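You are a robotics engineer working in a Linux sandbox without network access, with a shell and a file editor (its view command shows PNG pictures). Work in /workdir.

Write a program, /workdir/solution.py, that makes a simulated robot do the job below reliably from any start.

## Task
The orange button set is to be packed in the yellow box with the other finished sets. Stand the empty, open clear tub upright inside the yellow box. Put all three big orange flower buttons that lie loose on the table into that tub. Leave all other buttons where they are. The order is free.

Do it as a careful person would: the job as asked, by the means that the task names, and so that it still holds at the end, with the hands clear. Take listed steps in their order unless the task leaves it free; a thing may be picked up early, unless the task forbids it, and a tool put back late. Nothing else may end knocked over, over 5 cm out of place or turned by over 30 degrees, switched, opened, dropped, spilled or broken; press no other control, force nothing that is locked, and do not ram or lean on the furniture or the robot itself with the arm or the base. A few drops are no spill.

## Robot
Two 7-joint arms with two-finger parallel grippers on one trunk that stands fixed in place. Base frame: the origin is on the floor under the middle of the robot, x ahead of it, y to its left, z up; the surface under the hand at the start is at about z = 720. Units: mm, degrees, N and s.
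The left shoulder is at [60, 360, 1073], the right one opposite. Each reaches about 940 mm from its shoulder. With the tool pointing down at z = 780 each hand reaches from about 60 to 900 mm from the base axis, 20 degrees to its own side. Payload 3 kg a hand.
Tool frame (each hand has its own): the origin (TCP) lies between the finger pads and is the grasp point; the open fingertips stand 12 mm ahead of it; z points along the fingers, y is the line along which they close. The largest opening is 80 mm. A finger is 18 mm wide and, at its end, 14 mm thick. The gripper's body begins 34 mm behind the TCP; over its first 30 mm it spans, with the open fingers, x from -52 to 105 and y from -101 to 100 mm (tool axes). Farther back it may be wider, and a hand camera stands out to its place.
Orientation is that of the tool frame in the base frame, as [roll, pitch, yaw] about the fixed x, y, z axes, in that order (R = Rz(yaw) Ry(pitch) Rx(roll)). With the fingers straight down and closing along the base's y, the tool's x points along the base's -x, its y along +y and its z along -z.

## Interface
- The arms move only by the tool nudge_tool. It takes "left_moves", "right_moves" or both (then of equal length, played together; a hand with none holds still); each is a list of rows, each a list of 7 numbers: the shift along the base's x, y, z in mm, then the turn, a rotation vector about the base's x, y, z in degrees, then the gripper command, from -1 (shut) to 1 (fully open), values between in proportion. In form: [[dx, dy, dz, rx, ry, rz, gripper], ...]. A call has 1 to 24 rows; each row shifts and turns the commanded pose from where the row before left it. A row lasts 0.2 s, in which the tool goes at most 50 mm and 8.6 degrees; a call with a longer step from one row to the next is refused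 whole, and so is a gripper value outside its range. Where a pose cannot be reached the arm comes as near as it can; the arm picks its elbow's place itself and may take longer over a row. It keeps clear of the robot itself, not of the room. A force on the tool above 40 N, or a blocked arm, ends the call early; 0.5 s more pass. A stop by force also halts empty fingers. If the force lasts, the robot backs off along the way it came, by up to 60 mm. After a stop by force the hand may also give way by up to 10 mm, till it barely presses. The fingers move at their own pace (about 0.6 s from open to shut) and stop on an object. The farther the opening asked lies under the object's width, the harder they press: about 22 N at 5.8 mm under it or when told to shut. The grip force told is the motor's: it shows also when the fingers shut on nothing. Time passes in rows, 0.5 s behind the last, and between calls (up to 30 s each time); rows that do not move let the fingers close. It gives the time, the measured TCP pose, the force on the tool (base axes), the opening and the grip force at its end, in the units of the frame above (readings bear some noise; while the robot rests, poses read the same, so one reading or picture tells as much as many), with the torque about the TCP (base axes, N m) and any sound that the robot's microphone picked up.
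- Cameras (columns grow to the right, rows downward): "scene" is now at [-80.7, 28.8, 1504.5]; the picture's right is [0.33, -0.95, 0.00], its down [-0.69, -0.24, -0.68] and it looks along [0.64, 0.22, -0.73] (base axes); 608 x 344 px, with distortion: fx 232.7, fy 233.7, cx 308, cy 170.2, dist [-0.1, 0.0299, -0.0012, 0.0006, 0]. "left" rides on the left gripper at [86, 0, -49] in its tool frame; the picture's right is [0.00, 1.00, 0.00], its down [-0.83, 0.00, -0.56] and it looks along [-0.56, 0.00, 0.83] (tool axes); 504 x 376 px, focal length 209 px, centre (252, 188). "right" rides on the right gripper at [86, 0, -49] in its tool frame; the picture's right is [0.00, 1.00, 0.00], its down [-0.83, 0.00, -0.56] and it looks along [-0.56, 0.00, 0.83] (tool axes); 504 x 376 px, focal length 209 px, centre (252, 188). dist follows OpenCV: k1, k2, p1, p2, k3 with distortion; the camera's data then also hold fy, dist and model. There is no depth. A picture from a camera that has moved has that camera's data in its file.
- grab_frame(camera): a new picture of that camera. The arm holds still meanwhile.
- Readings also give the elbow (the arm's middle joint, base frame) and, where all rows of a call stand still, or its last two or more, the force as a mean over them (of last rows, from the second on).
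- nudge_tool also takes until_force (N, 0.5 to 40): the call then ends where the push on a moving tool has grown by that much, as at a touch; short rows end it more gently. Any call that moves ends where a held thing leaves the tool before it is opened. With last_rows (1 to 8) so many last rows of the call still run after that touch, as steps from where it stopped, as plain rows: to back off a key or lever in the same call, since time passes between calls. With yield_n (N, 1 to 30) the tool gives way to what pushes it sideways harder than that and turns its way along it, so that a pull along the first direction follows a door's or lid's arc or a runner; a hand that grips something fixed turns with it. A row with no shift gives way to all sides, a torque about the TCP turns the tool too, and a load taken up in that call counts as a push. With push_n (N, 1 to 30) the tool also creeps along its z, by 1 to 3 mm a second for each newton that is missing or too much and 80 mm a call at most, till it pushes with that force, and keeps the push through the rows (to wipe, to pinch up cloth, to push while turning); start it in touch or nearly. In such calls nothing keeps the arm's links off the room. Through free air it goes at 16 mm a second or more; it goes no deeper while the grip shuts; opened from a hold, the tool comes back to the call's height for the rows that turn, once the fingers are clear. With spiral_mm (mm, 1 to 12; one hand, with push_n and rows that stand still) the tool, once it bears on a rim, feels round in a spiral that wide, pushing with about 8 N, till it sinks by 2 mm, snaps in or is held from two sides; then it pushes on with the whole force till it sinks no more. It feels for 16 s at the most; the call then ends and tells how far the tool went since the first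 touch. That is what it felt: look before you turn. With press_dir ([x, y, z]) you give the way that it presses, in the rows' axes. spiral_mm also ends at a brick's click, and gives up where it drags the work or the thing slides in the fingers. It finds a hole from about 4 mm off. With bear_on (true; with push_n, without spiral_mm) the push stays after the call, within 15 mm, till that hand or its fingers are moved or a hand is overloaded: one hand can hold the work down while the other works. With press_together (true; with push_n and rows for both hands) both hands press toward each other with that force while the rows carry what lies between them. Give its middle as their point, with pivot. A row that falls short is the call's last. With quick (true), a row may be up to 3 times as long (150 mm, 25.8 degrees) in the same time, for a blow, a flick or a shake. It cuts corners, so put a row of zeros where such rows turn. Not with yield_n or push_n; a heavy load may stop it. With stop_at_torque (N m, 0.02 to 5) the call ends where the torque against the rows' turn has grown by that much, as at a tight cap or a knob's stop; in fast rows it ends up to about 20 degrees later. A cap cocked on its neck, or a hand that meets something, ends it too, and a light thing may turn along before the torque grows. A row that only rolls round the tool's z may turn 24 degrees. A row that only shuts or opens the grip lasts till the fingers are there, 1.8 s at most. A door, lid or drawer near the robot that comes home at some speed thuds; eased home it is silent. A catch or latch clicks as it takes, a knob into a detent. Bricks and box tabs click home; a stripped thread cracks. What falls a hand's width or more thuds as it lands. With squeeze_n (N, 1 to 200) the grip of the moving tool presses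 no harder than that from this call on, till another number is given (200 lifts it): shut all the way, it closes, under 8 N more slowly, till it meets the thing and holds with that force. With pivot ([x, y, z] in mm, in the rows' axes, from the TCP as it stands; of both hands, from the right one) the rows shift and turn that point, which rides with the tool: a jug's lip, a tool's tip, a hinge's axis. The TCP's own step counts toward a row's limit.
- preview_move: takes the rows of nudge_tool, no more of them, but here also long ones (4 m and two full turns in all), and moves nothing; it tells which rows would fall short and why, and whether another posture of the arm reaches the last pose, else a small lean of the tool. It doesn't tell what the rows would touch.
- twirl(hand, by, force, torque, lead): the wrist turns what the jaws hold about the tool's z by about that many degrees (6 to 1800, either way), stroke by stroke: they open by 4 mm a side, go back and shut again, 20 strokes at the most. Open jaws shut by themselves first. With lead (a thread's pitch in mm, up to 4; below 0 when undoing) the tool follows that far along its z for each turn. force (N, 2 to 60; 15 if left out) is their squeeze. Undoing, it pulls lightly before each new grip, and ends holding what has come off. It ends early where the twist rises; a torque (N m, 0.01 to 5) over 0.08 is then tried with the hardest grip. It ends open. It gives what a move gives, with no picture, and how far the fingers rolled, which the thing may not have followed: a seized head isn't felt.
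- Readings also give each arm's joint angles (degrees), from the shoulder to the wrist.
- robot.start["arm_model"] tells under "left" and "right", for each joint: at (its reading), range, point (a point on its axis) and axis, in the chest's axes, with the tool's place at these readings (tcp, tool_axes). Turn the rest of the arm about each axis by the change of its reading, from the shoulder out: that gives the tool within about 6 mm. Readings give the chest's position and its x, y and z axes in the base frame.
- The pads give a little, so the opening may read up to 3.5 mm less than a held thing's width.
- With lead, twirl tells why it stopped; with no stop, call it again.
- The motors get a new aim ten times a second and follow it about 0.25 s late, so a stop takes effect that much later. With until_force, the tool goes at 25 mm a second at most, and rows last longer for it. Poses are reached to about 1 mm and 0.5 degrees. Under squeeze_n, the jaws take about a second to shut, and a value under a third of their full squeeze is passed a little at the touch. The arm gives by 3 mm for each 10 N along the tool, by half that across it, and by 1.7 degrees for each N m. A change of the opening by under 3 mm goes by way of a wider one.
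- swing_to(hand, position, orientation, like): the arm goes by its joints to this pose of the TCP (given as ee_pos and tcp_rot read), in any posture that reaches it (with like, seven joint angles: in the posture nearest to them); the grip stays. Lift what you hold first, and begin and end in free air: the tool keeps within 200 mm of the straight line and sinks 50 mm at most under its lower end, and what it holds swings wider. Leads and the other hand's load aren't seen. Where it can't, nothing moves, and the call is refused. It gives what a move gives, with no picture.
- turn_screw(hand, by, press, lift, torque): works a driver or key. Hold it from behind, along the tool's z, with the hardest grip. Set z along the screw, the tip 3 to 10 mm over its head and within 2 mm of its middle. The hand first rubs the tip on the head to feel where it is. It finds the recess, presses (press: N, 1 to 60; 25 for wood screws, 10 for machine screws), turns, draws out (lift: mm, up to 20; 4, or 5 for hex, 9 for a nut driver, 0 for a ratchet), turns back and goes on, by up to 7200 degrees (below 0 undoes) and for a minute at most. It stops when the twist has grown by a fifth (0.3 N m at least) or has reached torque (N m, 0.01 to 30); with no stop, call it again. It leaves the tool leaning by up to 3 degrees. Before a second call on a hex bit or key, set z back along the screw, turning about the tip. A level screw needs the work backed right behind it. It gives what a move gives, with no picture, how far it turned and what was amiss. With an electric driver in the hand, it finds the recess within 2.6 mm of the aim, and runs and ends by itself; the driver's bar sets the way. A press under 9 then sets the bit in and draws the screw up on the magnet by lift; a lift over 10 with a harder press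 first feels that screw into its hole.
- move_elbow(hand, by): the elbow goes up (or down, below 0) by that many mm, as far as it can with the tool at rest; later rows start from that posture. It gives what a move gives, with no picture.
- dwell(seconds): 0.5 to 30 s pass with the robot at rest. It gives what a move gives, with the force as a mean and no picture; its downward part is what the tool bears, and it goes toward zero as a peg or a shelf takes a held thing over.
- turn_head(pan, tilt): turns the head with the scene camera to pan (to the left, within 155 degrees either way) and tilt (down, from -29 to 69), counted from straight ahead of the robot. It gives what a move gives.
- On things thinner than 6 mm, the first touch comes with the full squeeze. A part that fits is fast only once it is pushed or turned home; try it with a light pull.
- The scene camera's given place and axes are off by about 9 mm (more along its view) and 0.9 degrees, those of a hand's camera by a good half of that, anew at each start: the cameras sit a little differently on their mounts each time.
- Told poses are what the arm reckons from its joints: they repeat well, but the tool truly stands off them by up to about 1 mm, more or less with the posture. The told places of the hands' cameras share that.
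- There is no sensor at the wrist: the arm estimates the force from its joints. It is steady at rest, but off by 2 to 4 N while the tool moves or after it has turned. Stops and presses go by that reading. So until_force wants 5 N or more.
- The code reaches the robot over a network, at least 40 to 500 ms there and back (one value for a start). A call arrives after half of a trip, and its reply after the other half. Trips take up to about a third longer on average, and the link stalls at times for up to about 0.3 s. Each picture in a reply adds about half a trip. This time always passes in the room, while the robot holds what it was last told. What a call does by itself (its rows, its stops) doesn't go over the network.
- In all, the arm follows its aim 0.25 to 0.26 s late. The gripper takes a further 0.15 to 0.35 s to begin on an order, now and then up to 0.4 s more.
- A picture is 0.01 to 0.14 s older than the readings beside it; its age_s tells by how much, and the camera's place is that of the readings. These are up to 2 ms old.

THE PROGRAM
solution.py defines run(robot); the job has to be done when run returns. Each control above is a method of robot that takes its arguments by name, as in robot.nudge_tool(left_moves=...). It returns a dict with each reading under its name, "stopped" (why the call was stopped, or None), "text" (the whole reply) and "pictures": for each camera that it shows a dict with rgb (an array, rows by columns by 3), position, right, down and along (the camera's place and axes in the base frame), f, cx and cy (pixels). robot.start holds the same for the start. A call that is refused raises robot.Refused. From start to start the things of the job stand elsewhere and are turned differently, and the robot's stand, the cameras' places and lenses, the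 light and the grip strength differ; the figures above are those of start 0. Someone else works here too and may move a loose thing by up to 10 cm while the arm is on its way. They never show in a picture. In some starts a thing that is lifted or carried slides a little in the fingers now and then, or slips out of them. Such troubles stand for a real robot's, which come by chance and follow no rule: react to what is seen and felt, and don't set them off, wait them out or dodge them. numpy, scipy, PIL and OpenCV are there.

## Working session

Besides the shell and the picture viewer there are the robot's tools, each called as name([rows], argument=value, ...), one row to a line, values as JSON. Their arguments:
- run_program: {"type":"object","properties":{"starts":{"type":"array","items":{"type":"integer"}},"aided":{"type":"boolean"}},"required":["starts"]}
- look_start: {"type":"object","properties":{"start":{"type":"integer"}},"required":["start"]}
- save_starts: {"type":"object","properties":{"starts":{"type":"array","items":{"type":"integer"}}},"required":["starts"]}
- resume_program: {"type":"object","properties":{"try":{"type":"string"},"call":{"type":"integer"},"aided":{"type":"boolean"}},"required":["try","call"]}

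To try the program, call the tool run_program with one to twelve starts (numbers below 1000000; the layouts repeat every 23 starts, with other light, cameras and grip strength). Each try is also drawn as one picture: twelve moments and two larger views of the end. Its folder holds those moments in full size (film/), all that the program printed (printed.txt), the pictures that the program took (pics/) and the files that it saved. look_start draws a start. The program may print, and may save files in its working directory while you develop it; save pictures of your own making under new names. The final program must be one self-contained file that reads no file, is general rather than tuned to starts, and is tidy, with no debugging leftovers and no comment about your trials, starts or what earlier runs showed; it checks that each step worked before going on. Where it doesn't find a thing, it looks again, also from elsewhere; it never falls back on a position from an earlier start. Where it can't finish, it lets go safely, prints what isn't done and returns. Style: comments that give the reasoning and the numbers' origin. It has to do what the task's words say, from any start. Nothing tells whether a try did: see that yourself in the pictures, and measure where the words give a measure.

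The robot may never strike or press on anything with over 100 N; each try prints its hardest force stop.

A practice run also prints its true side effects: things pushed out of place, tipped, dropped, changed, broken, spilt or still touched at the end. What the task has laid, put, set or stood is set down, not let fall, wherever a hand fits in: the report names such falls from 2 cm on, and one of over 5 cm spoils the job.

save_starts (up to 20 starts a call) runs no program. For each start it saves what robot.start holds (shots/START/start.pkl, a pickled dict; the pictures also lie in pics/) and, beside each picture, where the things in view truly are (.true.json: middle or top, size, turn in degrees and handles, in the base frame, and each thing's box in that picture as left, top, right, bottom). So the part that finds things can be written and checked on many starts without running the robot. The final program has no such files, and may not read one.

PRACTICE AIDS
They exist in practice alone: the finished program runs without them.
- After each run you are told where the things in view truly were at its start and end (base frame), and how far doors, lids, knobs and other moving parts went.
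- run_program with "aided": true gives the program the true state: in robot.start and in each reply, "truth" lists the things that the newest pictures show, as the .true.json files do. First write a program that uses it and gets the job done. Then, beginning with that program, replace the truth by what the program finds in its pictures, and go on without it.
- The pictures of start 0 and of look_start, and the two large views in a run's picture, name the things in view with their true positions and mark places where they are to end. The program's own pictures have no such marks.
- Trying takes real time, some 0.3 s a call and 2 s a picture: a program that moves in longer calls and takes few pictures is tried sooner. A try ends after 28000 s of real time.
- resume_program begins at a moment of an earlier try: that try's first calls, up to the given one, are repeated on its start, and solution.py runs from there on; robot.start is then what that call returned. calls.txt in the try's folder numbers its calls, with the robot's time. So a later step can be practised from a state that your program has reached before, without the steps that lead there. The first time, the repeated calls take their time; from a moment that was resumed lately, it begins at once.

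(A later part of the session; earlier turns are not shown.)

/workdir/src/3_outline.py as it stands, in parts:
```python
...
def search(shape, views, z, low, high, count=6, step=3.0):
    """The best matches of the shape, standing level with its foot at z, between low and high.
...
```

run_program(starts=[5045,5021,5039,5073,5040,5048,5052,5069,5008,5056])

```text
start 5045: the program ran to its end; ended at 202 s after 112 calls; force stops 0; side effects: none; picture: runs/038_start5045/film.png
truly, at the start (base frame, mm): sorting tub middle [370.0, -137.0, 740.0], turned -93.0 degrees; yellow box top [718.0, 154.0, 722.0], turned -87.0 degrees; 20 mm spare flower button middle [519.0, -204.0, 722.0], turned 147.0 degrees; 20 mm spare flower button middle [305.0, 175.0, 722.0], turned -55.0 degrees; 20 mm spare flower button middle [488.0, -203.0, 722.0], turned -132.0 degrees; 18 mm spare button middle [530.0, -240.0, 722.0], turned -90.0 degrees; 12.5 mm button middle [616.0, -343.0, 722.0], turned -50.0 degrees; 12.5 mm button middle [642.0, -362.0, 722.0], turned -90.0 degrees; 12.5 mm button middle [621.0, -384.0, 722.0], turned -70.0 degrees; yellow box middle [718.0, 154.0, 761.0], turned -87.0 degrees; unzipped bag middle [699.0, -227.0, 721.0], its own corners [[719.0, -182.0, 721.0], [667.0, -189.0, 720.0], [678.0, -266.0, 721.0], [729.0, -259.0, 721.0]], 100% lying open; 12 mm button middle [653.0, 165.0, 724.0], turned -81.0 degrees; 15 mm flower button middle [651.0, -434.0, 733.0], turned -57.0 degrees; 12 mm button middle [653.0, 153.0, 724.0], turned -69.0 degrees; 12 mm button middle [663.0, 145.0, 724.0], turned -64.0 degrees; grey button bag middle [688.0, 152.0, 727.0], its own corners [[699.0, 200.0, 724.0], [650.0, 183.0, 732.0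], [675.0, 110.0, 727.0], [724.0, 126.0, 722.0]], 100% lying open
truly, at the end (base frame, mm): sorting tub middle [717.0, 166.0, 754.0], turned -86.0 degrees; yellow box top [718.0, 154.0, 722.0], turned -87.0 degrees; 20 mm spare flower button middle [706.0, 181.0, 738.0], turned 91.0 degrees; 20 mm spare flower button middle [727.0, 149.0, 738.0], turned -61.0 degrees; 20 mm spare flower button middle [708.0, 149.0, 738.0], turned 178.0 degrees; 15 mm domed button middle [635.0, -489.0, 727.0], turned -26.0 degrees; 15 mm button middle [648.0, -476.0, 730.0], turned 48.0 degrees; mixed button tub middle [693.0, -467.0, 745.0], turned -93.0 degrees; mixed button tub lid middle [697.0, -463.0, 723.0], turned -93.0 degrees; 18 mm spare button middle [530.0, -240.0, 722.0], turned -90.0 degrees; unzipped bag middle [699.0, -227.0, 721.0], its own corners [[719.0, -182.0, 721.0], [667.0, -189.0, 720.0], [678.0, -266.0, 721.0], [729.0, -259.0, 721.0]], 100% lying open
Looking again, as the right hand lost what it held
Done.
t 201.8 pics 30

start 5021: the program ran to its end; ended at 164 s after 89 calls; force stops 0; side effects: none; picture: runs/038_start5021/film.png
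truly, at the start (base frame, mm): sorting tub middle [536.0, -35.0, 740.0], turned 153.0 degrees; yellow box top [718.0, 154.0, 722.0], turned -87.0 degrees; 20 mm spare flower button middle [436.0, -243.0, 722.0], turned 154.0 degrees; 20 mm spare flower button middle [431.0, -71.0, 722.0], turned 106.0 degrees; 20 mm spare flower button middle [511.0, -149.0, 722.0], turned -180.0 degrees; yellow box middle [718.0, 154.0, 761.0], turned -87.0 degrees; 12 mm button middle [676.0, 155.0, 729.0], turned -75.0 degrees; 12 mm button middle [672.0, 169.0, 729.0], turned -60.0 degrees; 12 mm button middle [653.0, 153.0, 724.0], turned -69.0 degrees; 12 mm button middle [663.0, 145.0, 724.0], turned -64.0 degrees; 12 mm button middle [687.0, 152.0, 729.0], turned -74.0 degrees; 12 mm button middle [684.0, 165.0, 729.0], turned -59.0 degrees; 12 mm button middle [664.0, 158.0, 724.0], turned -89.0 degrees; 12 mm button middle [653.0, 165.0, 724.0], turned -81.0 degrees; grey button bag middle [688.0, 152.0, 727.0], its own corners [[699.0, 200.0, 724.0], [650.0, 183.0, 732.0], [675.0, 110.0, 727.0], [724.0, 126.0, 722.0]], 100% lying open; 12 mm domed button middle [709.0, 148.0, 732.0], turned -78.0 degrees
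truly, at the end (base frame, mm): sorting tub middle [716.0, 167.0, 754.0], turned 94.0 degrees; yellow box top [718.0, 154.0, 722.0], turned -87.0 degrees; 20 mm spare flower button middle [709.0, 156.0, 738.0], turned 148.0 degrees; 20 mm spare flower button middle [707.0, 181.0, 737.0], turned 114.0 degrees; 20 mm spare flower button middle [726.0, 168.0, 738.0], turned 150.0 degrees; 15 mm domed button middle [635.0, -489.0, 727.0], turned -26.0 degrees; 15 mm button middle [648.0, -476.0, 730.0], turned 48.0 degrees; 12.5 mm button middle [616.0, -343.0, 722.0], turned -50.0 degrees; mixed button tub middle [693.0, -467.0, 745.0], turned -93.0 degrees; mixed button tub lid middle [697.0, -463.0, 723.0], turned -93.0 degrees; 18 mm spare button middle [530.0, -240.0, 722.0], turned -90.0 degrees; unzipped bag middle [699.0, -227.0, 721.0], its own corners [[719.0, -182.0, 721.0], [667.0, -189.0, 720.0], [678.0, -266.0, 721.0], [729.0, -259.0, 721.0]], 100% lying open
Done.
t 163.5 pics 23

start 5039: the program ran to its end; ended at 181 s after 91 calls; force stops 0; side effects: none; picture: runs/038_start5039/film.png
truly, at the start (base frame, mm): sorting tub middle [275.0, 5.0, 740.0], turned -178.0 degrees; yellow box top [668.0, 154.0, 722.0], turned -87.0 degrees; 20 mm spare flower button middle [487.0, -101.0, 722.0], turned -6.0 degrees; 20 mm spare flower button middle [457.0, -58.0, 722.0], turned -4.0 degrees; 20 mm spare flower button middle [385.0, -233.0, 722.0], turned 109.0 degrees; yellow box middle [668.0, 154.0, 761.0], turned -87.0 degrees; 18 mm spare button middle [480.0, -240.0, 722.0], turned -90.0 degrees; 12 mm button middle [695.0, 175.0, 734.0], turned -62.0 degrees; 12 mm button middle [706.0, 170.0, 735.0], turned -72.0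 degrees; 12 mm button middle [689.0, 165.0, 732.0], turned -63.0 degrees; 12 mm domed button middle [669.0, 152.0, 732.0], turned -78.0 degrees; silver button bag middle [661.0, 143.0, 732.0], its own corners [[710.0, 135.0, 731.0], [690.0, 181.0, 744.0], [619.0, 153.0, 736.0], [638.0, 107.0, 724.0]], 100% lying open; green button bag middle [715.0, 154.0, 732.0], its own corners [[690.0, 196.0, 738.0], [666.0, 151.0, 729.0], [735.0, 115.0, 726.0], [759.0, 160.0, 736.0]], 100% lying open; 12 mm domed button middle [659.0, 148.0, 732.0], turned -78.0 degrees; 12 mm button middle [691.0, 154.0, 731.0], turned -71.0 degrees; 12 mm domed button middle [679.0, 144.0, 731.0], turned -74.0 degrees
truly, at the end (base frame, mm): sorting tub middle [666.0, 164.0, 755.0], turned -87.0 degrees; yellow box top [668.0, 154.0, 722.0], turned -87.0 degrees; 20 mm spare flower button middle [676.0, 151.0, 739.0], turned 149.0 degrees; 20 mm spare flower button middle [657.0, 165.0, 738.0], turned 159.0 degrees; 20 mm spare flower button middle [674.0, 180.0, 739.0], turned -88.0 degrees; 15 mm domed button middle [585.0, -489.0, 727.0], turned -26.0 degrees; 15 mm button middle [598.0, -476.0, 730.0], turned 48.0 degrees; 15 mm domed button middle [599.0, -488.0, 729.0], turned 84.0 degrees; 15 mm flower button middle [601.0, -434.0, 733.0], turned -57.0 degrees; 12.5 mm domed button middle [604.0, -454.0, 730.0], turned 135.0 degrees; 15 mm flower button middle [615.0, -474.0, 730.0], turned 102.0 degrees; 15 mm flower button middle [618.0, -463.0, 733.0], turned -81.0 degrees; 12.5 mm button middle [571.0, -384.0, 722.0], turned -70.0 degrees; 15 mm flower button middle [631.0, -477.0, 731.0], turned -61.0 degrees; mixed button tub middle [643.0, -467.0, 745.0], turned -93.0 degrees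; 15 mm button middle [631.0, -436.0, 730.0], turned 103.0 degrees
Done.
t 181.0 pics 23

start 5073: the program ran to its end; ended at 164 s after 88 calls; force stops 0; side effects: none; picture: runs/038_start5073/film.png
truly, at the start (base frame, mm): sorting tub middle [257.0, 5.0, 740.0], turned -117.0 degrees; yellow box top [618.0, 204.0, 722.0], turned -87.0 degrees; 20 mm spare flower button middle [412.0, 38.0, 722.0], turned -35.0 degrees; 20 mm spare flower button middle [392.0, 239.0, 722.0], turned 166.0 degrees; 20 mm spare flower button middle [497.0, -171.0, 722.0], turned 108.0 degrees; hanging blue trousers middle [1021.0, -210.0, 1104.0], its own corners [[1010.0, -83.0, 825.0], [1010.0, -356.0, 914.0], [1035.0, -318.0, 889.0], [1034.0, -95.0, 889.0]], 5% lying open; unzipped bag middle [599.0, -177.0, 721.0], its own corners [[619.0, -132.0, 721.0], [567.0, -139.0, 720.0], [578.0, -216.0, 721.0], [629.0, -209.0, 721.0]], 100% lying open; yellow box middle [618.0, 204.0, 761.0], turned -87.0 degrees; empty zip bag middle [669.0, -4.0, 721.0], its own corners [[623.0, -22.0, 721.0], [664.0, -53.0, 722.0], [711.0, 9.0, 721.0], [670.0, 41.0, 722.0]], 100% lying open; 12 mm button middle [572.0, 219.0, 729.0], turned -60.0 degrees; 12 mm button middle [553.0, 216.0, 724.0], turned -81.0 degrees; 12 mm button middle [584.0, 216.0, 729.0], turned -59.0 degrees; 12 mm button middle [576.0, 206.0, 729.0], turned -75.0 degrees; 12 mm button middle [553.0, 203.0, 724.0], turned -69.0 degrees; 12 mm button middle [564.0, 208.0, 724.0], turned -89.0 degrees; 12 mm button middle [591.0, 232.0, 725.0], turned -75.0 degrees
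truly, at the end (base frame, mm): sorting tub middle [617.0, 221.0, 754.0], turned -87.0 degrees; yellow box top [618.0, 204.0, 722.0], turned -87.0 degrees; 20 mm spare flower button middle [630.0, 202.0, 739.0], turned -23.0 degrees; 20 mm spare flower button middle [626.0, 237.0, 737.0], turned 158.0 degrees; 20 mm spare flower button middle [609.0, 221.0, 737.0], turned 101.0 degrees; 15 mm domed button middle [535.0, -439.0, 727.0], turned -26.0 degrees; 12.5 mm flower button middle [555.0, -447.0, 730.0], turned 52.0 degrees; 15 mm domed button middle [549.0, -437.0, 729.0], turned 84.0 degrees; 15 mm button middle [548.0, -426.0, 730.0], turned 48.0 degrees; 12.5 mm button middle [558.0, -435.0, 730.0], turned -53.0 degrees; 15 mm flower button middle [565.0, -424.0, 730.0], turned 102.0 degrees; 12.5 mm domed button middle [554.0, -404.0, 730.0], turned 135.0 degrees; 15 mm flower button middle [569.0, -413.0, 733.0], turned -81.0 degrees; 12.5 mm domed button middle [543.0, -398.0, 727.0], turned 167.0 degrees; 15 mm flower button middle [551.0, -384.0, 733.0], turned -57.0 degrees; 12.5 mm domed button middle [590.0, -445.0, 734.0], turned -161.0 degrees
Done.
t 163.8 pics 23

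start 5040: the program ran to its end; ended at 218 s after 114 calls; force stops 1, the hardest at 40 N; side effects: none; picture: runs/038_start5040/film.png
truly, at the start (base frame, mm): sorting tub middle [417.0, 14.0, 740.0], turned -112.0 degrees; yellow box top [590.0, 170.0, 722.0], turned 94.0 degrees; 20 mm spare flower button middle [446.0, -82.0, 722.0], turned 158.0 degrees; 20 mm spare flower button middle [382.0, 141.0, 722.0], turned 65.0 degrees; 20 mm spare flower button middle [245.0, -46.0, 722.0], turned 65.0 degrees; yellow box middle [590.0, 170.0, 761.0], turned 94.0 degrees; 12 mm button middle [544.0, 179.0, 731.0], turned 91.0 degrees; 12 mm button middle [540.0, 168.0, 733.0], turned 104.0 degrees; green button bag middle [543.0, 169.0, 732.0], its own corners [[569.0, 128.0, 738.0], [592.0, 173.0, 729.0], [522.0, 208.0, 726.0], [499.0, 163.0, 736.0]], 100% lying open; mint button bag middle [548.0, 164.0, 729.0], its own corners [[524.0, 207.0, 723.0], [499.0, 162.0, 732.0], [567.0, 124.0, 734.0], [592.0, 170.0, 729.0]], 100% lying open; 12 mm button middle [558.0, 165.0, 733.0], turned 112.0 degrees; 12 mm button middle [554.0, 154.0, 735.0], turned 94.0 degrees; 12 mm button middle [520.0, 152.0, 724.0], turned 100.0 degrees; black button bag middle [547.0, 148.0, 726.0], its own corners [[509.0, 180.0, 724.0], [501.0, 129.0, 726.0], [578.0, 117.0, 729.0], [586.0, 168.0, 727.0]], 100% lying open; 12 mm button middle [525.0, 140.0, 724.0], turned 107.0 degrees; silver button bag middle [596.0, 182.0, 732.0], its own corners [[548.0, 191.0, 730.0], [567.0, 144.0, 743.0], [639.0, 172.0, 736.0], [620.0, 218.0, 724.0]], 100% lying open
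truly, at the end (base frame, mm): sorting tub middle [593.0, 153.0, 754.0], turned -86.0 degrees; yellow box top [590.0, 170.0, 722.0], turned 94.0 degrees; 20 mm spare flower button middle [599.0, 169.0, 739.0], turned 134.0 degrees; 20 mm spare flower button middle [585.0, 157.0, 739.0], turned 74.0 degrees; 20 mm spare flower button middle [604.0, 140.0, 737.0], turned 152.0 degrees; 15 mm domed button middle [585.0, -489.0, 727.0], turned -26.0 degrees; 15 mm button middle [598.0, -476.0, 730.0], turned 48.0 degrees; 15 mm domed button middle [599.0, -488.0, 729.0], turned 84.0 degrees; 15 mm flower button middle [601.0, -434.0, 733.0], turned -57.0 degrees; 15 mm flower button middle [618.0, -463.0, 733.0], turned -81.0 degrees; 12.5 mm button middle [571.0, -384.0, 722.0], turned -70.0 degrees; mixed button tub middle [643.0, -467.0, 745.0], turned -93.0 degrees; 15 mm button middle [631.0, -436.0, 730.0], turned 103.0 degrees; 12.5 mm button middle [566.0, -343.0, 722.0], turned -50.0 degrees; 12.5 mm button middle [592.0, -362.0, 722.0], turned -90.0 degrees; 15 mm flower button middle [661.0, -498.0, 732.0], turned -62.0 degrees
Looking again, as the fingers did not get hold of a button
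Done.
t 218.3 pics 31

start 5048: the program ran to its end; ended at 151 s after 90 calls; force stops 0; side effects: none; picture: runs/038_start5048/film.png
truly, at the start (base frame, mm): sorting tub middle [369.0, -106.0, 740.0], turned -106.0 degrees; yellow box top [618.0, 204.0, 722.0], turned -87.0 degrees; 20 mm spare flower button middle [538.0, -128.0, 722.0], turned -57.0 degrees; 20 mm spare flower button middle [317.0, 111.0, 722.0], turned 2.0 degrees; 20 mm spare flower button middle [212.0, 2.0, 722.0], turned 161.0 degrees; yellow box middle [618.0, 204.0, 761.0], turned -87.0 degrees; 12.5 mm button middle [516.0, -293.0, 722.0], turned -50.0 degrees; 12 mm button middle [644.0, 225.0, 734.0], turned -62.0 degrees; 12 mm button middle [656.0, 220.0, 735.0], turned -72.0 degrees; 12 mm button middle [639.0, 215.0, 732.0], turned -63.0 degrees; 18 mm spare button middle [430.0, -190.0, 722.0], turned -90.0 degrees; 12 mm flower button middle [625.0, 236.0, 725.0], turned -85.0 degrees; 12 mm flower button middle [615.0, 231.0, 726.0], turned -90.0 degrees; 12.5 mm button middle [542.0, -312.0, 722.0], turned -90.0 degrees; 12 mm button middle [651.0, 210.0, 733.0], turned -76.0 degrees; 12 mm button middle [591.0, 232.0, 725.0], turned -75.0 degrees
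truly, at the end (base frame, mm): sorting tub middle [617.0, 219.0, 754.0], turned -87.0 degrees; yellow box top [618.0, 204.0, 722.0], turned -87.0 degrees; 20 mm spare flower button middle [627.0, 203.0, 739.0], turned -52.0 degrees; 20 mm spare flower button middle [623.0, 236.0, 738.0], turned -5.0 degrees; 20 mm spare flower button middle [607.0, 216.0, 738.0], turned -126.0 degrees; 15 mm domed button middle [535.0, -439.0, 727.0], turned -26.0 degrees; 15 mm button middle [548.0, -426.0, 730.0], turned 48.0 degrees; 15 mm domed button middle [549.0, -437.0, 729.0], turned 84.0 degrees; 15 mm flower button middle [565.0, -424.0, 730.0], turned 102.0 degrees; 12.5 mm domed button middle [554.0, -404.0, 730.0], turned 135.0 degrees; 15 mm flower button middle [569.0, -413.0, 733.0], turned -81.0 degrees; 12.5 mm domed button middle [543.0, -398.0, 727.0], turned 167.0 degrees; 15 mm flower button middle [551.0, -384.0, 733.0], turned -57.0 degrees; 12.5 mm domed button middle [590.0, -445.0, 734.0], turned -161.0 degrees; mixed button tub middle [593.0, -417.0, 745.0], turned -93.0 degrees; 15 mm flower button middle [581.0, -427.0, 731.0], turned -61.0 degrees
Done.
t 150.5 pics 23

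start 5052: the program ran to its end; ended at 202 s after 110 calls; force stops 0; side effects: none; picture: runs/038_start5052/film.png
truly, at the start (base frame, mm): sorting tub middle [468.0, -29.0, 740.0], turned -142.0 degrees; yellow box top [668.0, 154.0, 722.0], turned -87.0 degrees; 20 mm spare flower button middle [637.0, -345.0, 722.0], turned 76.0 degrees; 20 mm spare flower button middle [532.0, -257.0, 722.0], turned -110.0 degrees; yellow box middle [668.0, 154.0, 761.0], turned -87.0 degrees; 12 mm button middle [611.0, 175.0, 724.0], turned -68.0 degrees; 12 mm button middle [626.0, 155.0, 729.0], turned -75.0 degrees; 12 mm button middle [603.0, 153.0, 724.0], turned -69.0 degrees; grey button bag middle [638.0, 152.0, 727.0], its own corners [[649.0, 200.0, 724.0], [600.0, 183.0, 732.0], [625.0, 110.0, 727.0], [674.0, 126.0, 722.0]], 100% lying open; orange button bag middle [658.0, 167.0, 728.0], its own corners [[706.0, 160.0, 722.0], [685.0, 207.0, 726.0], [615.0, 175.0, 734.0], [636.0, 128.0, 729.0]], 100% lying open; pink button bag middle [626.0, 150.0, 724.0], its own corners [[607.0, 196.0, 725.0], [577.0, 153.0, 727.0], [640.0, 108.0, 723.0], [670.0, 151.0, 723.0]], 100% lying open; 12 mm button middle [613.0, 145.0, 724.0], turned -64.0 degrees; silver button bag middle [661.0, 143.0, 732.0], its own corners [[710.0, 135.0, 731.0], [690.0, 181.0, 744.0], [619.0, 153.0, 736.0], [638.0, 107.0, 724.0]], 100% lying open; 12.5 mm button middle [566.0, -343.0, 722.0], turned -50.0 degrees; 15 mm flower button middle [601.0, -434.0, 733.0], turned -57.0 degrees; 12.5 mm button middle [571.0, -384.0, 722.0], turned -70.0 degrees
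truly, at the end (base frame, mm): sorting tub middle [667.0, 166.0, 755.0], turned -87.0 degrees; yellow box top [668.0, 154.0, 722.0], turned -87.0 degrees; 20 mm spare flower button middle [658.0, 165.0, 738.0], turned -112.0 degrees; 20 mm spare flower button middle [678.0, 152.0, 739.0], turned -69.0 degrees; 20 mm spare flower button middle [678.0, 181.0, 739.0], turned -66.0 degrees; 15 mm domed button middle [585.0, -489.0, 727.0], turned -26.0 degrees; 15 mm button middle [598.0, -476.0, 730.0], turned 48.0 degrees; 12.5 mm flower button middle [587.0, -437.0, 728.0], turned -12.0 degrees; 15 mm domed button middle [599.0, -488.0, 729.0], turned 84.0 degrees; 15 mm flower button middle [601.0, -434.0, 733.0], turned -57.0 degrees; 12.5 mm domed button middle [593.0, -448.0, 727.0], turned 167.0 degrees; 12.5 mm domed button middle [604.0, -454.0, 730.0], turned 135.0 degrees; 15 mm flower button middle [615.0, -474.0, 730.0], turned 102.0 degrees; 15 mm flower button middle [618.0, -463.0, 733.0], turned -81.0 degrees; 12.5 mm button middle [571.0, -384.0, 722.0], turned -70.0 degrees; 12.5 mm button middle [631.0, -459.0, 733.0], turned 28.0 degrees
Looking again, as the fingers did not get hold of a button
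Done.
t 202.4 pics 30

start 5069: the program ran to its end; ended at 158 s after 90 calls; force stops 0; side effects: none; picture: runs/038_start5069/film.png
truly, at the start (base frame, mm): sorting tub middle [545.0, -214.0, 740.0], turned 51.0 degrees; yellow box top [668.0, 104.0, 722.0], turned -87.0 degrees; 20 mm spare flower button middle [330.0, -212.0, 722.0], turned 22.0 degrees; 20 mm spare flower button middle [401.0, 73.0, 722.0], turned -159.0 degrees; 20 mm spare flower button middle [356.0, -128.0, 722.0], turned -16.0 degrees; 18 mm spare button middle [480.0, -290.0, 722.0], turned -90.0 degrees; 15 mm flower button middle [601.0, -484.0, 733.0], turned -57.0 degrees; empty zip bag middle [612.0, -26.0, 722.0], its own corners [[566.0, -10.0, 720.0], [577.0, -61.0, 721.0], [653.0, -43.0, 723.0], [642.0, 7.0, 723.0]], 100% lying open; empty zip bag middle [618.0, -19.0, 723.0], its own corners [[595.0, 25.0, 720.0], [569.0, -20.0, 721.0], [636.0, -59.0, 723.0], [663.0, -14.0, 723.0]], 100% lying open; pink button bag middle [626.0, 100.0, 724.0], its own corners [[607.0, 146.0, 725.0], [577.0, 104.0, 727.0], [640.0, 59.0, 723.0], [670.0, 101.0, 723.0]], 100% lying open; yellow box middle [668.0, 104.0, 761.0], turned -87.0 degrees; 15 mm button middle [598.0, -526.0, 730.0], turned 48.0 degrees; 15 mm button middle [631.0, -486.0, 730.0], turned 103.0 degrees; 15 mm domed button middle [585.0, -539.0, 727.0], turned -26.0 degrees; grey button bag middle [638.0, 102.0, 727.0], its own corners [[649.0, 150.0, 724.0], [600.0, 133.0, 732.0], [625.0, 60.0, 727.0], [674.0, 77.0, 722.0]], 100% lying open; mixed button tub middle [643.0, -517.0, 745.0], turned -93.0 degrees
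truly, at the end (base frame, mm): sorting tub middle [667.0, 115.0, 754.0], turned 93.0 degrees; yellow box top [668.0, 104.0, 722.0], turned -87.0 degrees; 20 mm spare flower button middle [657.0, 117.0, 738.0], turned 78.0 degrees; 20 mm spare flower button middle [676.0, 101.0, 738.0], turned -154.0 degrees; 20 mm spare flower button middle [676.0, 132.0, 738.0], turned -10.0 degrees; 15 mm flower button middle [601.0, -484.0, 733.0], turned -57.0 degrees; 12.5 mm button middle [571.0, -434.0, 722.0], turned -70.0 degrees; 12.5 mm domed button middle [593.0, -498.0, 727.0], turned 167.0 degrees; 15 mm domed button middle [585.0, -539.0, 727.0], turned -26.0 degrees; 15 mm button middle [598.0, -526.0, 730.0], turned 48.0 degrees; 12.5 mm domed button middle [604.0, -504.0, 730.0], turned 135.0 degrees; 12.5 mm button middle [566.0, -393.0, 722.0], turned -50.0 degrees; 15 mm flower button middle [619.0, -513.0, 733.0], turned -81.0 degrees; 15 mm flower button middle [615.0, -524.0, 730.0], turned 102.0 degrees; 12.5 mm button middle [592.0, -412.0, 722.0], turned -90.0 degrees; 15 mm button middle [631.0, -486.0, 730.0], turned 103.0 degrees
Done.
t 157.9 pics 23

start 5008: the program ran to its end; ended at 150 s after 88 calls; force stops 0; side effects: none; picture: runs/038_start5008/film.png
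truly, at the start (base frame, mm): sorting tub middle [400.0, -4.0, 740.0], turned -95.0 degrees; yellow box top [668.0, 154.0, 722.0], turned -87.0 degrees; 20 mm spare flower button middle [588.0, -163.0, 722.0], turned 116.0 degrees; 12.5 mm button middle [566.0, -343.0, 722.0], turned -50.0 degrees; 12.5 mm button middle [592.0, -362.0, 722.0], turned -90.0 degrees; unzipped bag middle [649.0, -227.0, 721.0], its own corners [[669.0, -182.0, 721.0], [617.0, -189.0, 720.0], [628.0, -266.0, 721.0], [679.0, -259.0, 721.0]], 100% lying open; 18 mm spare button middle [480.0, -240.0, 722.0], turned -90.0 degrees; 12.5 mm button middle [571.0, -384.0, 722.0], turned -70.0 degrees; 15 mm flower button middle [601.0, -434.0, 733.0], turned -57.0 degrees; 12.5 mm flower button middle [587.0, -437.0, 728.0], turned -12.0 degrees; 15 mm button middle [631.0, -436.0, 730.0], turned 103.0 degrees; 12.5 mm button middle [610.0, -443.0, 729.0], turned -85.0 degrees; 10 mm button middle [619.0, -449.0, 730.0], turned -125.0 degrees; 12.5 mm domed button middle [593.0, -448.0, 727.0], turned 167.0 degrees; 15 mm flower button middle [658.0, -438.0, 732.0], turned 6.0 degrees; 12.5 mm domed button middle [604.0, -454.0, 730.0], turned 135.0 degrees
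truly, at the end (base frame, mm): sorting tub middle [667.0, 170.0, 754.0], turned -87.0 degrees; yellow box top [668.0, 154.0, 722.0], turned -87.0 degrees; 20 mm spare flower button middle [676.0, 153.0, 739.0], turned -142.0 degrees; 20 mm spare flower button middle [659.0, 170.0, 737.0], turned 24.0 degrees; 20 mm spare flower button middle [675.0, 187.0, 737.0], turned 119.0 degrees; 15 mm domed button middle [585.0, -489.0, 727.0], turned -26.0 degrees; 15 mm button middle [598.0, -476.0, 730.0], turned 48.0 degrees; 15 mm flower button middle [601.0, -434.0, 733.0], turned -57.0 degrees; 12.5 mm domed button middle [604.0, -454.0, 730.0], turned 135.0 degrees; 15 mm flower button middle [615.0, -474.0, 730.0], turned 102.0 degrees; 15 mm flower button middle [618.0, -463.0, 733.0], turned -81.0 degrees; 12.5 mm button middle [571.0, -384.0, 722.0], turned -70.0 degrees; 15 mm flower button middle [631.0, -477.0, 731.0], turned -61.0 degrees; mixed button tub middle [643.0, -467.0, 745.0], turned -93.0 degrees; 15 mm button middle [631.0, -436.0, 730.0], turned 103.0 degrees; 15 mm button middle [641.0, -448.0, 732.0], turned -117.0 degrees
Done.
t 150.2 pics 23

start 5056: the program ran to its end; ended at 194 s after 92 calls; force stops 0; side effects: none; picture: runs/038_start5056/film.png
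truly, at the start (base frame, mm): sorting tub middle [338.0, -45.0, 740.0], turned 176.0 degrees; yellow box top [668.0, 104.0, 722.0], turned -87.0 degrees; 20 mm spare flower button middle [607.0, -343.0, 722.0], turned 113.0 degrees; 20 mm spare flower button middle [393.0, 158.0, 722.0], turned 127.0 degrees; 20 mm spare flower button middle [449.0, -140.0, 722.0], turned 12.0 degrees; 18 mm spare button middle [480.0, -290.0, 722.0], turned -90.0 degrees; unzipped bag middle [649.0, -277.0, 721.0], its own corners [[669.0, -232.0, 721.0], [617.0, -239.0, 720.0], [628.0, -316.0, 721.0], [679.0, -309.0, 721.0]], 100% lying open; 12.5 mm button middle [566.0, -393.0, 722.0], turned -50.0 degrees; yellow box middle [668.0, 104.0, 761.0], turned -87.0 degrees; 12.5 mm button middle [592.0, -412.0, 722.0], turned -90.0 degrees; 12.5 mm button middle [571.0, -434.0, 722.0], turned -70.0 degrees; 12 mm button middle [603.0, 103.0, 724.0], turned -69.0 degrees; pink button bag middle [626.0, 100.0, 724.0], its own corners [[607.0, 146.0, 725.0], [577.0, 103.0, 727.0], [640.0, 58.0, 723.0], [670.0, 101.0, 723.0]], 100% lying open; grey button bag middle [638.0, 102.0, 727.0], its own corners [[649.0, 150.0, 724.0], [600.0, 133.0, 732.0], [625.0, 60.0, 727.0], [674.0, 76.0, 722.0]], 100% lying open; empty zip bag middle [646.0, -92.0, 721.0], its own corners [[601.0, -111.0, 721.0], [644.0, -141.0, 721.0], [688.0, -77.0, 721.0], [646.0, -47.0, 724.0]], 100% lying open; orange button bag middle [658.0, 117.0, 728.0], its own corners [[706.0, 110.0, 722.0], [685.0, 157.0, 726.0], [615.0, 125.0, 734.0], [636.0, 78.0, 729.0]], 100% lying open
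truly, at the end (base frame, mm): sorting tub middle [668.0, 119.0, 754.0], turned -86.0 degrees; yellow box top [668.0, 104.0, 722.0], turned -87.0 degrees; 20 mm spare flower button middle [658.0, 119.0, 738.0], turned -121.0 degrees; 20 mm spare flower button middle [680.0, 133.0, 738.0], turned 114.0 degrees; 20 mm spare flower button middle [678.0, 103.0, 739.0], turned 178.0 degrees; 15 mm flower button middle [601.0, -484.0, 733.0], turned -57.0 degrees; 12.5 mm button middle [571.0, -434.0, 722.0], turned -70.0 degrees; 12.5 mm domed button middle [593.0, -498.0, 727.0], turned 167.0 degrees; 15 mm domed button middle [585.0, -539.0, 727.0], turned -26.0 degrees; 15 mm button middle [598.0, -526.0, 730.0], turned 48.0 degrees; 12.5 mm domed button middle [604.0, -504.0, 730.0], turned 135.0 degrees; 12.5 mm button middle [566.0, -393.0, 722.0], turned -50.0 degrees; 15 mm flower button middle [618.0, -513.0, 733.0], turned -81.0 degrees; 15 mm flower button middle [615.0, -524.0, 730.0], turned 102.0 degrees; 12.5 mm button middle [592.0, -412.0, 722.0], turned -90.0 degrees; 12.5 mm button middle [631.0, -509.0, 733.0], turned 28.0 degrees
Done.
t 193.7 pics 23
```

```bash
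cd /workdir; for d in runs/032_* runs/038_*; do echo -n "${d#runs/} "; grep "< see_tub" $d/notes.txt | sed -E 's/.*< see_tub (True|False).*tilt [^ ]+ \[(.*)\]$/\1 \2/; s/np.float64//g' | awk '{if ($0 ~ /box/) {sub(/.*box., /,""); printf "B%s ",$1} else printf "%s%s ",($1=="True"?"":"F"),$2}' | tr -d ','; echo; done; for s in 5040 5052; do echo == $s; grep -B14 -A1 "! pick_button" runs/038_start$s/notes.txt | cut -c1-170; done; grep -n -B3 -A2 "orce" runs/038_start5040/notes.txt | cut -c1-190 | head -30
```

```text
032_start4604 0.92 0.8 0.93 0.88 0.92 0.79 0.92 0.87 B0.9 
032_start4622 B0.45 0.68 0.7 0.69 0.69 0.78 0.79 0.86 0.61 0.78 0.77 B0.75 
038_start5008 0.88 0.67 0.9 0.84 0.9 0.7 0.91 0.81 B0.83 
038_start5021 0.83 0.76 0.84 0.82 0.85 0.76 0.79 0.57 B0.72 
038_start5039 0.9 0.75 0.82 0.8 0.85 0.75 0.81 0.85 B0.79 
038_start5040 0.91 0.78 0.9 0.72 0.89 0.88 0.79 0.92 0.83 B0.74 
038_start5045 0.8 0.71 0.86 0.76 0.86 0.86 0.72 0.86 0.71 B0.66 
038_start5048 0.91 0.71 0.93 0.72 0.87 0.71 0.84 0.81 B0.81 
038_start5052 0.82 0.9 0.83 0.89 0.76 0.89 0.8 0.89 0.77 B0.75 
038_start5056 0.81 0.76 0.89 0.89 0.89 0.79 0.88 0.8 B0.74 
038_start5069 0.91 0.87 0.9 0.81 0.9 0.82 0.91 0.79 B0.8 
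038_start5073 0.93 0.76 0.95 0.9 0.95 0.82 0.94 0.86 B0.86 
== 5040
  98.9 > inspect_tub
 101.1       right [443.9  43.2 855.2  46.2  19.9  -0.1] w 79.7 q [ 33  30  14 109  -8  62   5]  
 101.1   look 15 inspect_tub right
 101.1 < see_tub True [416.7  14.3 720.  158.8   0.    0. ] tilt 0.0 [0.89, 0.89, 0.89]
 101.1 < inspect_tub True packed 2 [9. 0. 0.]
 101.1 < plan_pick (268, 'right', array([382.3, 140.2, 732. ,  40. ,   0. ,   0. ]))
 101.1 > pick_button
 104.1       right [381.9 140.7 791.8  40.1   0.1   0.1] w 56.6 q [ 45  34  12 116 -13  31  26]  
 104.1   look 16 pick_button right
 105.7       right [381.6 140.3 756.6  40.1  -0.1  -0.2] w 35.5 q [ 46  39  11 115 -14  27  27]  
 108.9       right [382.  140.9 732.2  40.    0.   -0. ] w 35.5 q [ 47  42  10 113 -15  26  27]  
 109.9       right [382.  140.9 732.2  40.    0.   -0. ] w 35.5 q [ 47  42  10 113 -15  26  27]  
 111.3       right [382.2 141.1 732.2  40.1   0.    0. ] w 27.6 q [ 47  42  10 113 -15  26  27] stopped in row 1 (right hand): the force on the tool passed  
 112.5       right [382.1 141.  732.2  40.    0.    0. ] w 35.5 q [ 47  42  10 113 -15  26  27]  
 112.5 ! pick_button the fingers did not get hold of a button
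 112.5 > free_hands
== 5052
  39.6 < see_tub True [469.  -28.1 720.  127.5   0.    0. ] tilt 0.0 [0.82, 0.82, 0.82]
  39.6 < inspect_tub True packed 0 [ -8. -15.   0.]
  39.6 < survey box [667.3 154.8 720.    2.2   0.    0. ] stock [ 641.8 -465.7  720.    -3.     0.     0. ] loose [ 532.  -256.6  637.  -344.   397.7  182.1] up [-0.  1. 
  39.6 < plan_pick (273, 'right', array([ 532. , -256.6,  732. ,   60. ,    0. ,    0. ]))
  39.6 < plan_pick (358, 'right', array([ 637., -344.,  732.,  -80.,    0.,    0.]))
  39.6 < plan_pick (226, 'left', array([397.7, 182.1, 732. , -70. ,   0. ,   0. ]))
  39.6 > pick_button
  44.9       left [398.  181.8 791.6 -70.1   0.    0. ] w 35.9 q [ 13  13  11 158 -15  10 -32]  
  44.9   look 10 pick_button left
  46.2       left [398.8 182.1 757.4 -70.1   0.    0. ] w 35.9 q [ 18  20   5 155 -20   5 -27]  
  49.2       left [399.3 182.5 732.2 -70.1   0.    0. ] w 35.9 q [ 22  26   1 153 -22   1 -26] stopped in row 12 (left hand): the force on the tool changed 
  50.1       left [399.4 182.1 733.3 -70.1   0.    0. ] w 35.9 q [ 22  26   1 154 -21   1 -26]  
  53.0       left [399.4 182.2 733.2 -70.1   0.    0. ] w 0.0 q [ 22  26   1 154 -21   1 -26]  
  54.5       left [399.4 182.2 733.2 -70.1   0.    0. ] w 35.9 q [ 22  26   1 154 -21   1 -26]  
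  54.5 ! pick_button the fingers did not get hold of a button
  54.5 > free_hands
39-  51.8       right [446.2 -82.2 790.8  90.3  -0.1   0.1] w 35.8 q [ 20  22  13 141 -15  18 -44]  
40-  51.8   look 10 pick_button right
41-  53.3       right [446.4 -83.5 757.2  89.6   0.3   0.1] w 35.8 q [ 23  27   9 139 -18  15 -40]  
42:  56.7       right [445.6 -82.5 732.2  90.1  -0.1   0. ] w 35.8 q [ 25  32   8 138 -20  12 -40] stopped in row 13 (right hand): the force on the tool change 
43-  57.7       right [445.7 -82.8 732.9  90.1  -0.1   0.1] w 35.8 q [ 24  32   8 138 -20  12 -40]  
44-  60.1       right [445.7 -82.8 732.7  90.1  -0.1   0.1] w 18.0 q [ 24  32   8 138 -20  12 -40]  
--
62-  78.5       right [245.  -46.1 791.8  -0.4   0.2  -0.2] w 35.8 q [ 57  11   2 161  -1   8  61]  
63-  78.5   look 13 pick_button right
64-  80.1       right [244.3 -45.6 757.3   0.2  -0.1   0.1] w 35.8 q [ 59  19   0 159  -3   2  62]  
65:  83.6       right [244.8 -44.7 732.3   0.2  -0.1   0.1] w 35.8 q [ 60  25   0 157  -2  -2  61] stopped in row 13 (right hand): the force on the tool change 
66-  84.6       right [244.9 -44.6 733.5   0.2  -0.1   0.1] w 35.8 q [ 60  24  -1 157  -2  -2  61]  
67-  87.0       right [244.9 -44.6 733.4   0.2  -0.1   0.1] w 17.5 q [ 60  24  -1 157  -2  -2  61]  
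--
86- 105.7       right [381.6 140.3 756.6  40.1  -0.1  -0.2] w 35.5 q [ 46  39  11 115 -14  27  27]  
87- 108.9       right [382.  140.9 732.2  40.    0.   -0. ] w 35.5 q [ 47  42  10 113 -15  26  27]  
88- 109.9       right [382.  140.9 732.2  40.    0.   -0. ] w 35.5 q [ 47  42  10 113 -15  26  27]  
89: 111.3       right [382.2 141.1 732.2  40.1   0.    0. ] w 27.6 q [ 47  42  10 113 -15  26  27] stopped in row 1 (right hand): the force on the tool passed  
90- 112.5       right [382.1 141.  732.2  40.    0.    0. ] w 35.5 q [ 47  42  10 113 -15  26  27]  
91- 112.5 ! pick_button the fingers did not get hold of a button
--
119- 154.6       left [321.8 100.7 792.3 -90.4   0.    0.3] w 35.8 q [ 16  13  22 159 -27  10 -26]  
120- 154.6   look 24 pick_button left
121- 156.1       left [319.3  99.1 757.3 -89.9   0.   -0.2] w 35.8 q [ 28  20   8 156 -39   5 -15]  
122: 159.3       left [320.9  99.9 732.6 -89.9   0.   -0.1] w 35.8 q [ 34  26   1 154 -43   1 -12] stopped in row 12 (left hand): the force on the tool changed 
123- 160.3       left [321.   99.6 733.6 -89.8   0.   -0.2] w 35.8 q [ 34  25   1 154 -43   1 -12]  
124- 162.5       left [321.2  99.4 733.7 -89.8   0.    0.2] w 17.5 q [ 33  25   3 154 -42   2 -12]  
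```

```bash
cd /workdir; grep "< survey" runs/038_start5052/notes.txt runs/038_start5040/notes.txt | cut -c1-260; python3 - <<'E'
import glob,re
rows=[]
for f in sorted(glob.glob('/workdir/runs/0[23]*/notes.txt')):
    L=open(f).read().split('\n')
    for i,l in enumerate(L):
        if 'look' in l and 'pick_button' in l and i+4<len(L):
            z=[]
            for m in L[i+1:i+5]:
                q=re.search(r'(left|right) \[\s*(\S+)\s+(\S+)\s+(\S+).*\] w (\S+) q',m)
                if q: z.append((float(q[4]),float(q[5]),'changed' in m,'passed' in m))
            if len(z)==4 and 750<z[0][0]<765: rows.append((f.split('/')[-2],z[1][0],z[1][2],z[1][3],z[2][0],z[3][1],z[3][3]))
print(len(rows)); 
import numpy as np
for r in rows:
    if not r[2] or r[3] or r[6] or not 14.5<r[5]<22: print(r)
A=np.array([(r[1],r[4]) for r in rows if r[2]]); print(np.percentile(A,[0,10,50,90,100],axis=0))
E
```

```text
runs/038_start5052/notes.txt:  39.6 < survey box [667.3 154.8 720.    2.2   0.    0. ] stock [ 641.8 -465.7  720.    -3.     0.     0. ] loose [ 532.  -256.6  637.  -344.   397.7  182.1] up [-0.  1.  0.]
runs/038_start5052/notes.txt:  79.4 < survey box [667.7 155.4 720.    2.6   0.    0. ] stock [ 642.2 -465.7  720.    -3.1    0.     0. ] loose [ 532.2 -256.5  637.  -344.2  311.8  183.7] up [-0.  1.  0.]
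runs/038_start5040/notes.txt:  43.2 < survey box [590.  169.6 720.    3.1   0.    0. ] stock [ 641.6 -467.2  720.    -3.     0.     0. ] loose [382.3 140.2 446.2 -82.4 245.2 -46.3] up [ 0.1 -1.  -0. ]
runs/038_start5040/notes.txt: 142.7 < survey box [590.1 168.7 720.    3.6   0.    0. ] stock [ 641.2 -467.1  720.    -2.8    0.     0. ] loose [382.1 140.4] up [ 0.1 -1.  -0. ]
108
('021_start12', 732.3, False, False, 733.3, 17.5, False)
('021_start12', 732.4, False, False, 732.7, 17.7, False)
('021_start13', 732.8, False, True, 733.5, 0.0, False)
('021_start13', 732.4, False, False, 733.5, 17.6, False)
('021_start15', 732.4, False, False, 733.4, 17.7, False)
('021_start15', 732.3, False, False, 732.3, 17.7, False)
('021_start16', 732.3, False, False, 732.3, 17.6, False)
('021_start16', 732.5, False, False, 733.5, 17.6, False)
('021_start18', 732.3, False, False, 733.6, 17.6, False)
('021_start18', 732.4, False, False, 732.3, 17.6, False)
('021_start21', 732.3, False, False, 732.3, 17.6, False)
('021_start21', 732.4, False, False, 733.3, 17.8, False)
('021_start21', 733.3, False, False, 733.5, 17.6, False)
('021_start4', 732.4, False, False, 732.4, 18.0, False)
('021_start4', 732.7, False, False, 733.3, 18.2, False)
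('021_start4', 733.7, False, False, 734.0, 17.6, False)
('023_start12', 732.3, False, False, 732.2, 17.6, False)
('023_start12', 732.2, False, False, 733.2, 17.6, False)
('023_start12', 732.1, False, False, 732.1, 17.6, False)
('023_start14', 732.2, False, False, 733.5, 18.2, False)
('023_start14', 733.2, False, False, 733.9, 17.5, False)
('023_start14', 734.4, False, False, 734.8, 17.8, False)
('023_start16', 732.3, False, False, 732.3, 18.2, False)
('023_start16', 733.4, False, False, 733.3, 0.0, False)
('023_start16', 732.4, False, False, 733.3, 17.9, False)
('023_start18', 732.4, False, False, 732.6, 17.9, False)
('023_start18', 732.4, False, False, 732.4, 28.9, True)
('023_start18', 732.3, False, False, 732.2, 17.9, False)
('023_start21', 732.4, False, False, 733.3, 17.7, False)
('023_start21', 732.3, False, True, 732.2, 17.6, False)
('023_start21', 733.3, False, False, 733.6, 17.6, False)
('023_start4', 732.3, False, False, 733.5, 17.6, False)
('023_start4', 732.4, False, False, 732.6, 18.0, False)
('023_start4', 733.8, False, False, 734.1, 17.6, False)
('024_start11', 732.3, False, False, 733.5, 18.0, False)
('024_start12', 732.2, False, False, 733.4, 17.7, False)
('024_start16', 732.5, False, False, 733.5, 18.2, False)
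('024_start19', 732.9, False, False, 734.0, 17.8, False)
('024_start19', 732.8, False, False, 732.8, 17.4, False)
('024_start20', 732.4, False, False, 733.6, 17.6, False)
('024_start20', 733.1, False, False, 733.1, 17.6, False)
('024_start20', 732.3, False, False, 733.3, 18.0, False)
('024_start7', 732.5, False, False, 732.5, 18.0, False)
('024_start7', 732.8, False, False, 733.8, 17.6, False)
('024_start7', 732.8, False, False, 733.6, 17.6, False)
('032_start4604', 732.0, False, False, 732.0, 17.7, False)
('032_start4604', 732.3, False, False, 733.3, 17.7, False)
('032_start4604', 733.3, False, False, 733.7, 17.7, False)
('032_start4622', 732.8, False, False, 733.7, 17.6, False)
('032_start4622', 732.7, False, False, 732.7, 17.6, False)
('038_start5021', 732.2, False, False, 733.2, 18.0, False)
('038_start5021', 732.3, False, False, 732.3, 18.0, False)
('038_start5021', 732.4, False, False, 733.5, 18.0, False)
('038_start5039', 732.4, False, False, 733.0, 18.0, False)
('038_start5039', 732.3, False, False, 732.3, 17.6, False)
('038_start5039', 732.4, False, False, 732.8, 17.8, False)
('038_start5040', 732.2, False, False, 732.9, 18.0, False)
('038_start5040', 732.3, False, False, 733.5, 17.5, False)
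('038_start5040', 732.2, False, False, 732.2, 27.6, True)
('038_start5045', 732.4, False, False, 732.4, 17.7, False)
('038_start5045', 732.5, False, False, 732.5, 18.1, False)
('038_start5045', 732.4, False, False, 733.6, 18.1, False)
('038_start5045', 732.6, False, False, 733.7, 18.1, False)
('038_start5048', 732.2, False, False, 732.2, 18.0, False)
('038_start5048', 732.2, False, False, 733.3, 18.0, False)
('038_start5052', 732.2, True, False, 733.3, 0.0, False)
('038_start5052', 733.0, False, False, 732.9, 17.6, False)
('038_start5052', 732.9, False, False, 734.1, 17.6, False)
('038_start5052', 732.7, False, False, 733.0, 17.6, False)
('038_start5056', 732.7, False, False, 733.7, 17.7, False)
('038_start5056', 732.4, False, False, 732.4, 18.0, False)
('038_start5069', 732.8, False, False, 733.1, 18.0, False)
('038_start5069', 732.6, False, False, 733.6, 18.1, False)
('038_start5069', 733.7, False, False, 734.8, 17.6, False)
[[732.  732.3]
 [732.1 732.4]
 [732.3 733.2]
 [732.7 733.6]
 [732.9 733.9]]
```

```bash
cd /workdir; cat > dev/t_touch.py <<'E'
import glob,re,sys,numpy as np
rows=[]
for f in sorted(glob.glob('/workdir/runs/'+sys.argv[1]+'/notes.txt')):
    L=open(f).read().split('\n')
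    for i,l in enumerate(L):
        if 'look' in l and 'pick_button' in l and i+4<len(L):
            z=[]
            for m in L[i+1:i+5]:
                q=re.search(r'(left|right) \[\s*(\S+)\s+(\S+)\s+(\S+).*\] w (\S+) q',m)
                if q: r=re.search(r'stopped in row (\d+)',m); z.append((float(q[4]),float(q[5]),int(r[1]) if r else 0,'passed' in m))
            if len(z)==4 and 750<z[0][0]<765: rows.append((f.split('/')[-2],z[1][0],z[1][2],z[1][3],z[2][0],z[3][1],z[3][3]))
for name,R in(('stopped',[r for r in rows if r[2]]),('not stopped',[r for r in rows if not r[2]])):
    if R: print(name,len(R),'rise',np.percentile([r[4]-r[1] for r in R],[0,25,50,75,100]).round(1),'40N in feel',sum(r[3] for r in R),'40N in grip',sum(r[6] for r in R),'missed',sum(not 14.5<r[5]<22 for r in R),'rows',np.unique([r[2] for r in R],return_counts=True))
for r in rows:
    if r[3] or r[6] or not 14.5<r[5]<22: print(r)
E
python3 dev/t_touch.py '0[23]*'; grep -h -A4 "look.*pick_button" runs/021_start13/notes.txt runs/023_start21/notes.txt | grep -B2 -A2 passed | cut -c1-170
```

```text
stopped 105 rise [-0.1  0.   0.7  1.   1.4] 40N in feel 2 40N in grip 0 missed 3 rows (array([10, 11, 12, 13]), array([ 1, 13, 44, 47]))
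not stopped 3 rise [0. 0. 0. 0. 0.] 40N in feel 0 40N in grip 2 missed 2 rows (array([0]), array([3]))
('021_start13', 732.8, 13, True, 733.5, 0.0, False)
('023_start16', 733.4, 13, False, 733.3, 0.0, False)
('023_start18', 732.4, 0, False, 732.4, 28.9, True)
('023_start21', 732.3, 13, True, 732.2, 17.6, False)
('038_start5040', 732.2, 0, False, 732.2, 27.6, True)
('038_start5052', 732.2, 12, False, 733.3, 0.0, False)
  95.9   look 15 pick_button left T tub [([257.0, 5.0, 740.0], -27.0, 0, [720.0, 760.0])] B [[258.0, -12.0, 724.0], [497.0, -171.0, 722.0]]
  97.2       left [ 497.4 -171.9  757.3  -50.1   -0.2    0.2] w 37.6 q [ 40  51  12  91 -14  40   9]  
 100.8       left [ 497.  -171.4  732.8  -50.1    0.     0. ] w 40.4 q [ 41  54  11  89 -15  38   9] stopped in row 13 (left hand): the force on the tool passed  
 102.6       left [ 497.2 -171.4  733.5  -50.1    0.     0. ] w 37.6 q [ 41  54  11  89 -15  38   9]  
 105.7       left [ 497.3 -171.4  733.6  -50.1    0.     0. ] w 0.0 q [ 41  54  11  89 -15  38   9]  
--
  72.9   look 13 pick_button right T tub [([390.0, -198.0, 740.0], -82.0, 0, [720.0, 760.0])] B [[411.0, -204.0, 724.0], [453.0, -111.0, 722.0]]
  74.7       right [ 452.4 -112.   757.1   90.    -0.1    0.1] w 37.7 q [ 14  27  14 140 -26  14 -38]  
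  78.2       right [ 452.8 -111.9  732.3   90.     0.     0. ] w 36.4 q [ 16  31  11 139 -28  12 -36] stopped in row 13 (right hand): the force on the tool passed 
  79.0       right [ 453.  -111.9  732.2   90.     0.     0. ] w 36.4 q [ 16  31  11 139 -28  12 -36]  
  81.7       right [ 453.  -111.9  732.7   90.     0.     0. ] w 17.6 q [ 16  31  11 139 -28  12 -37]  
```

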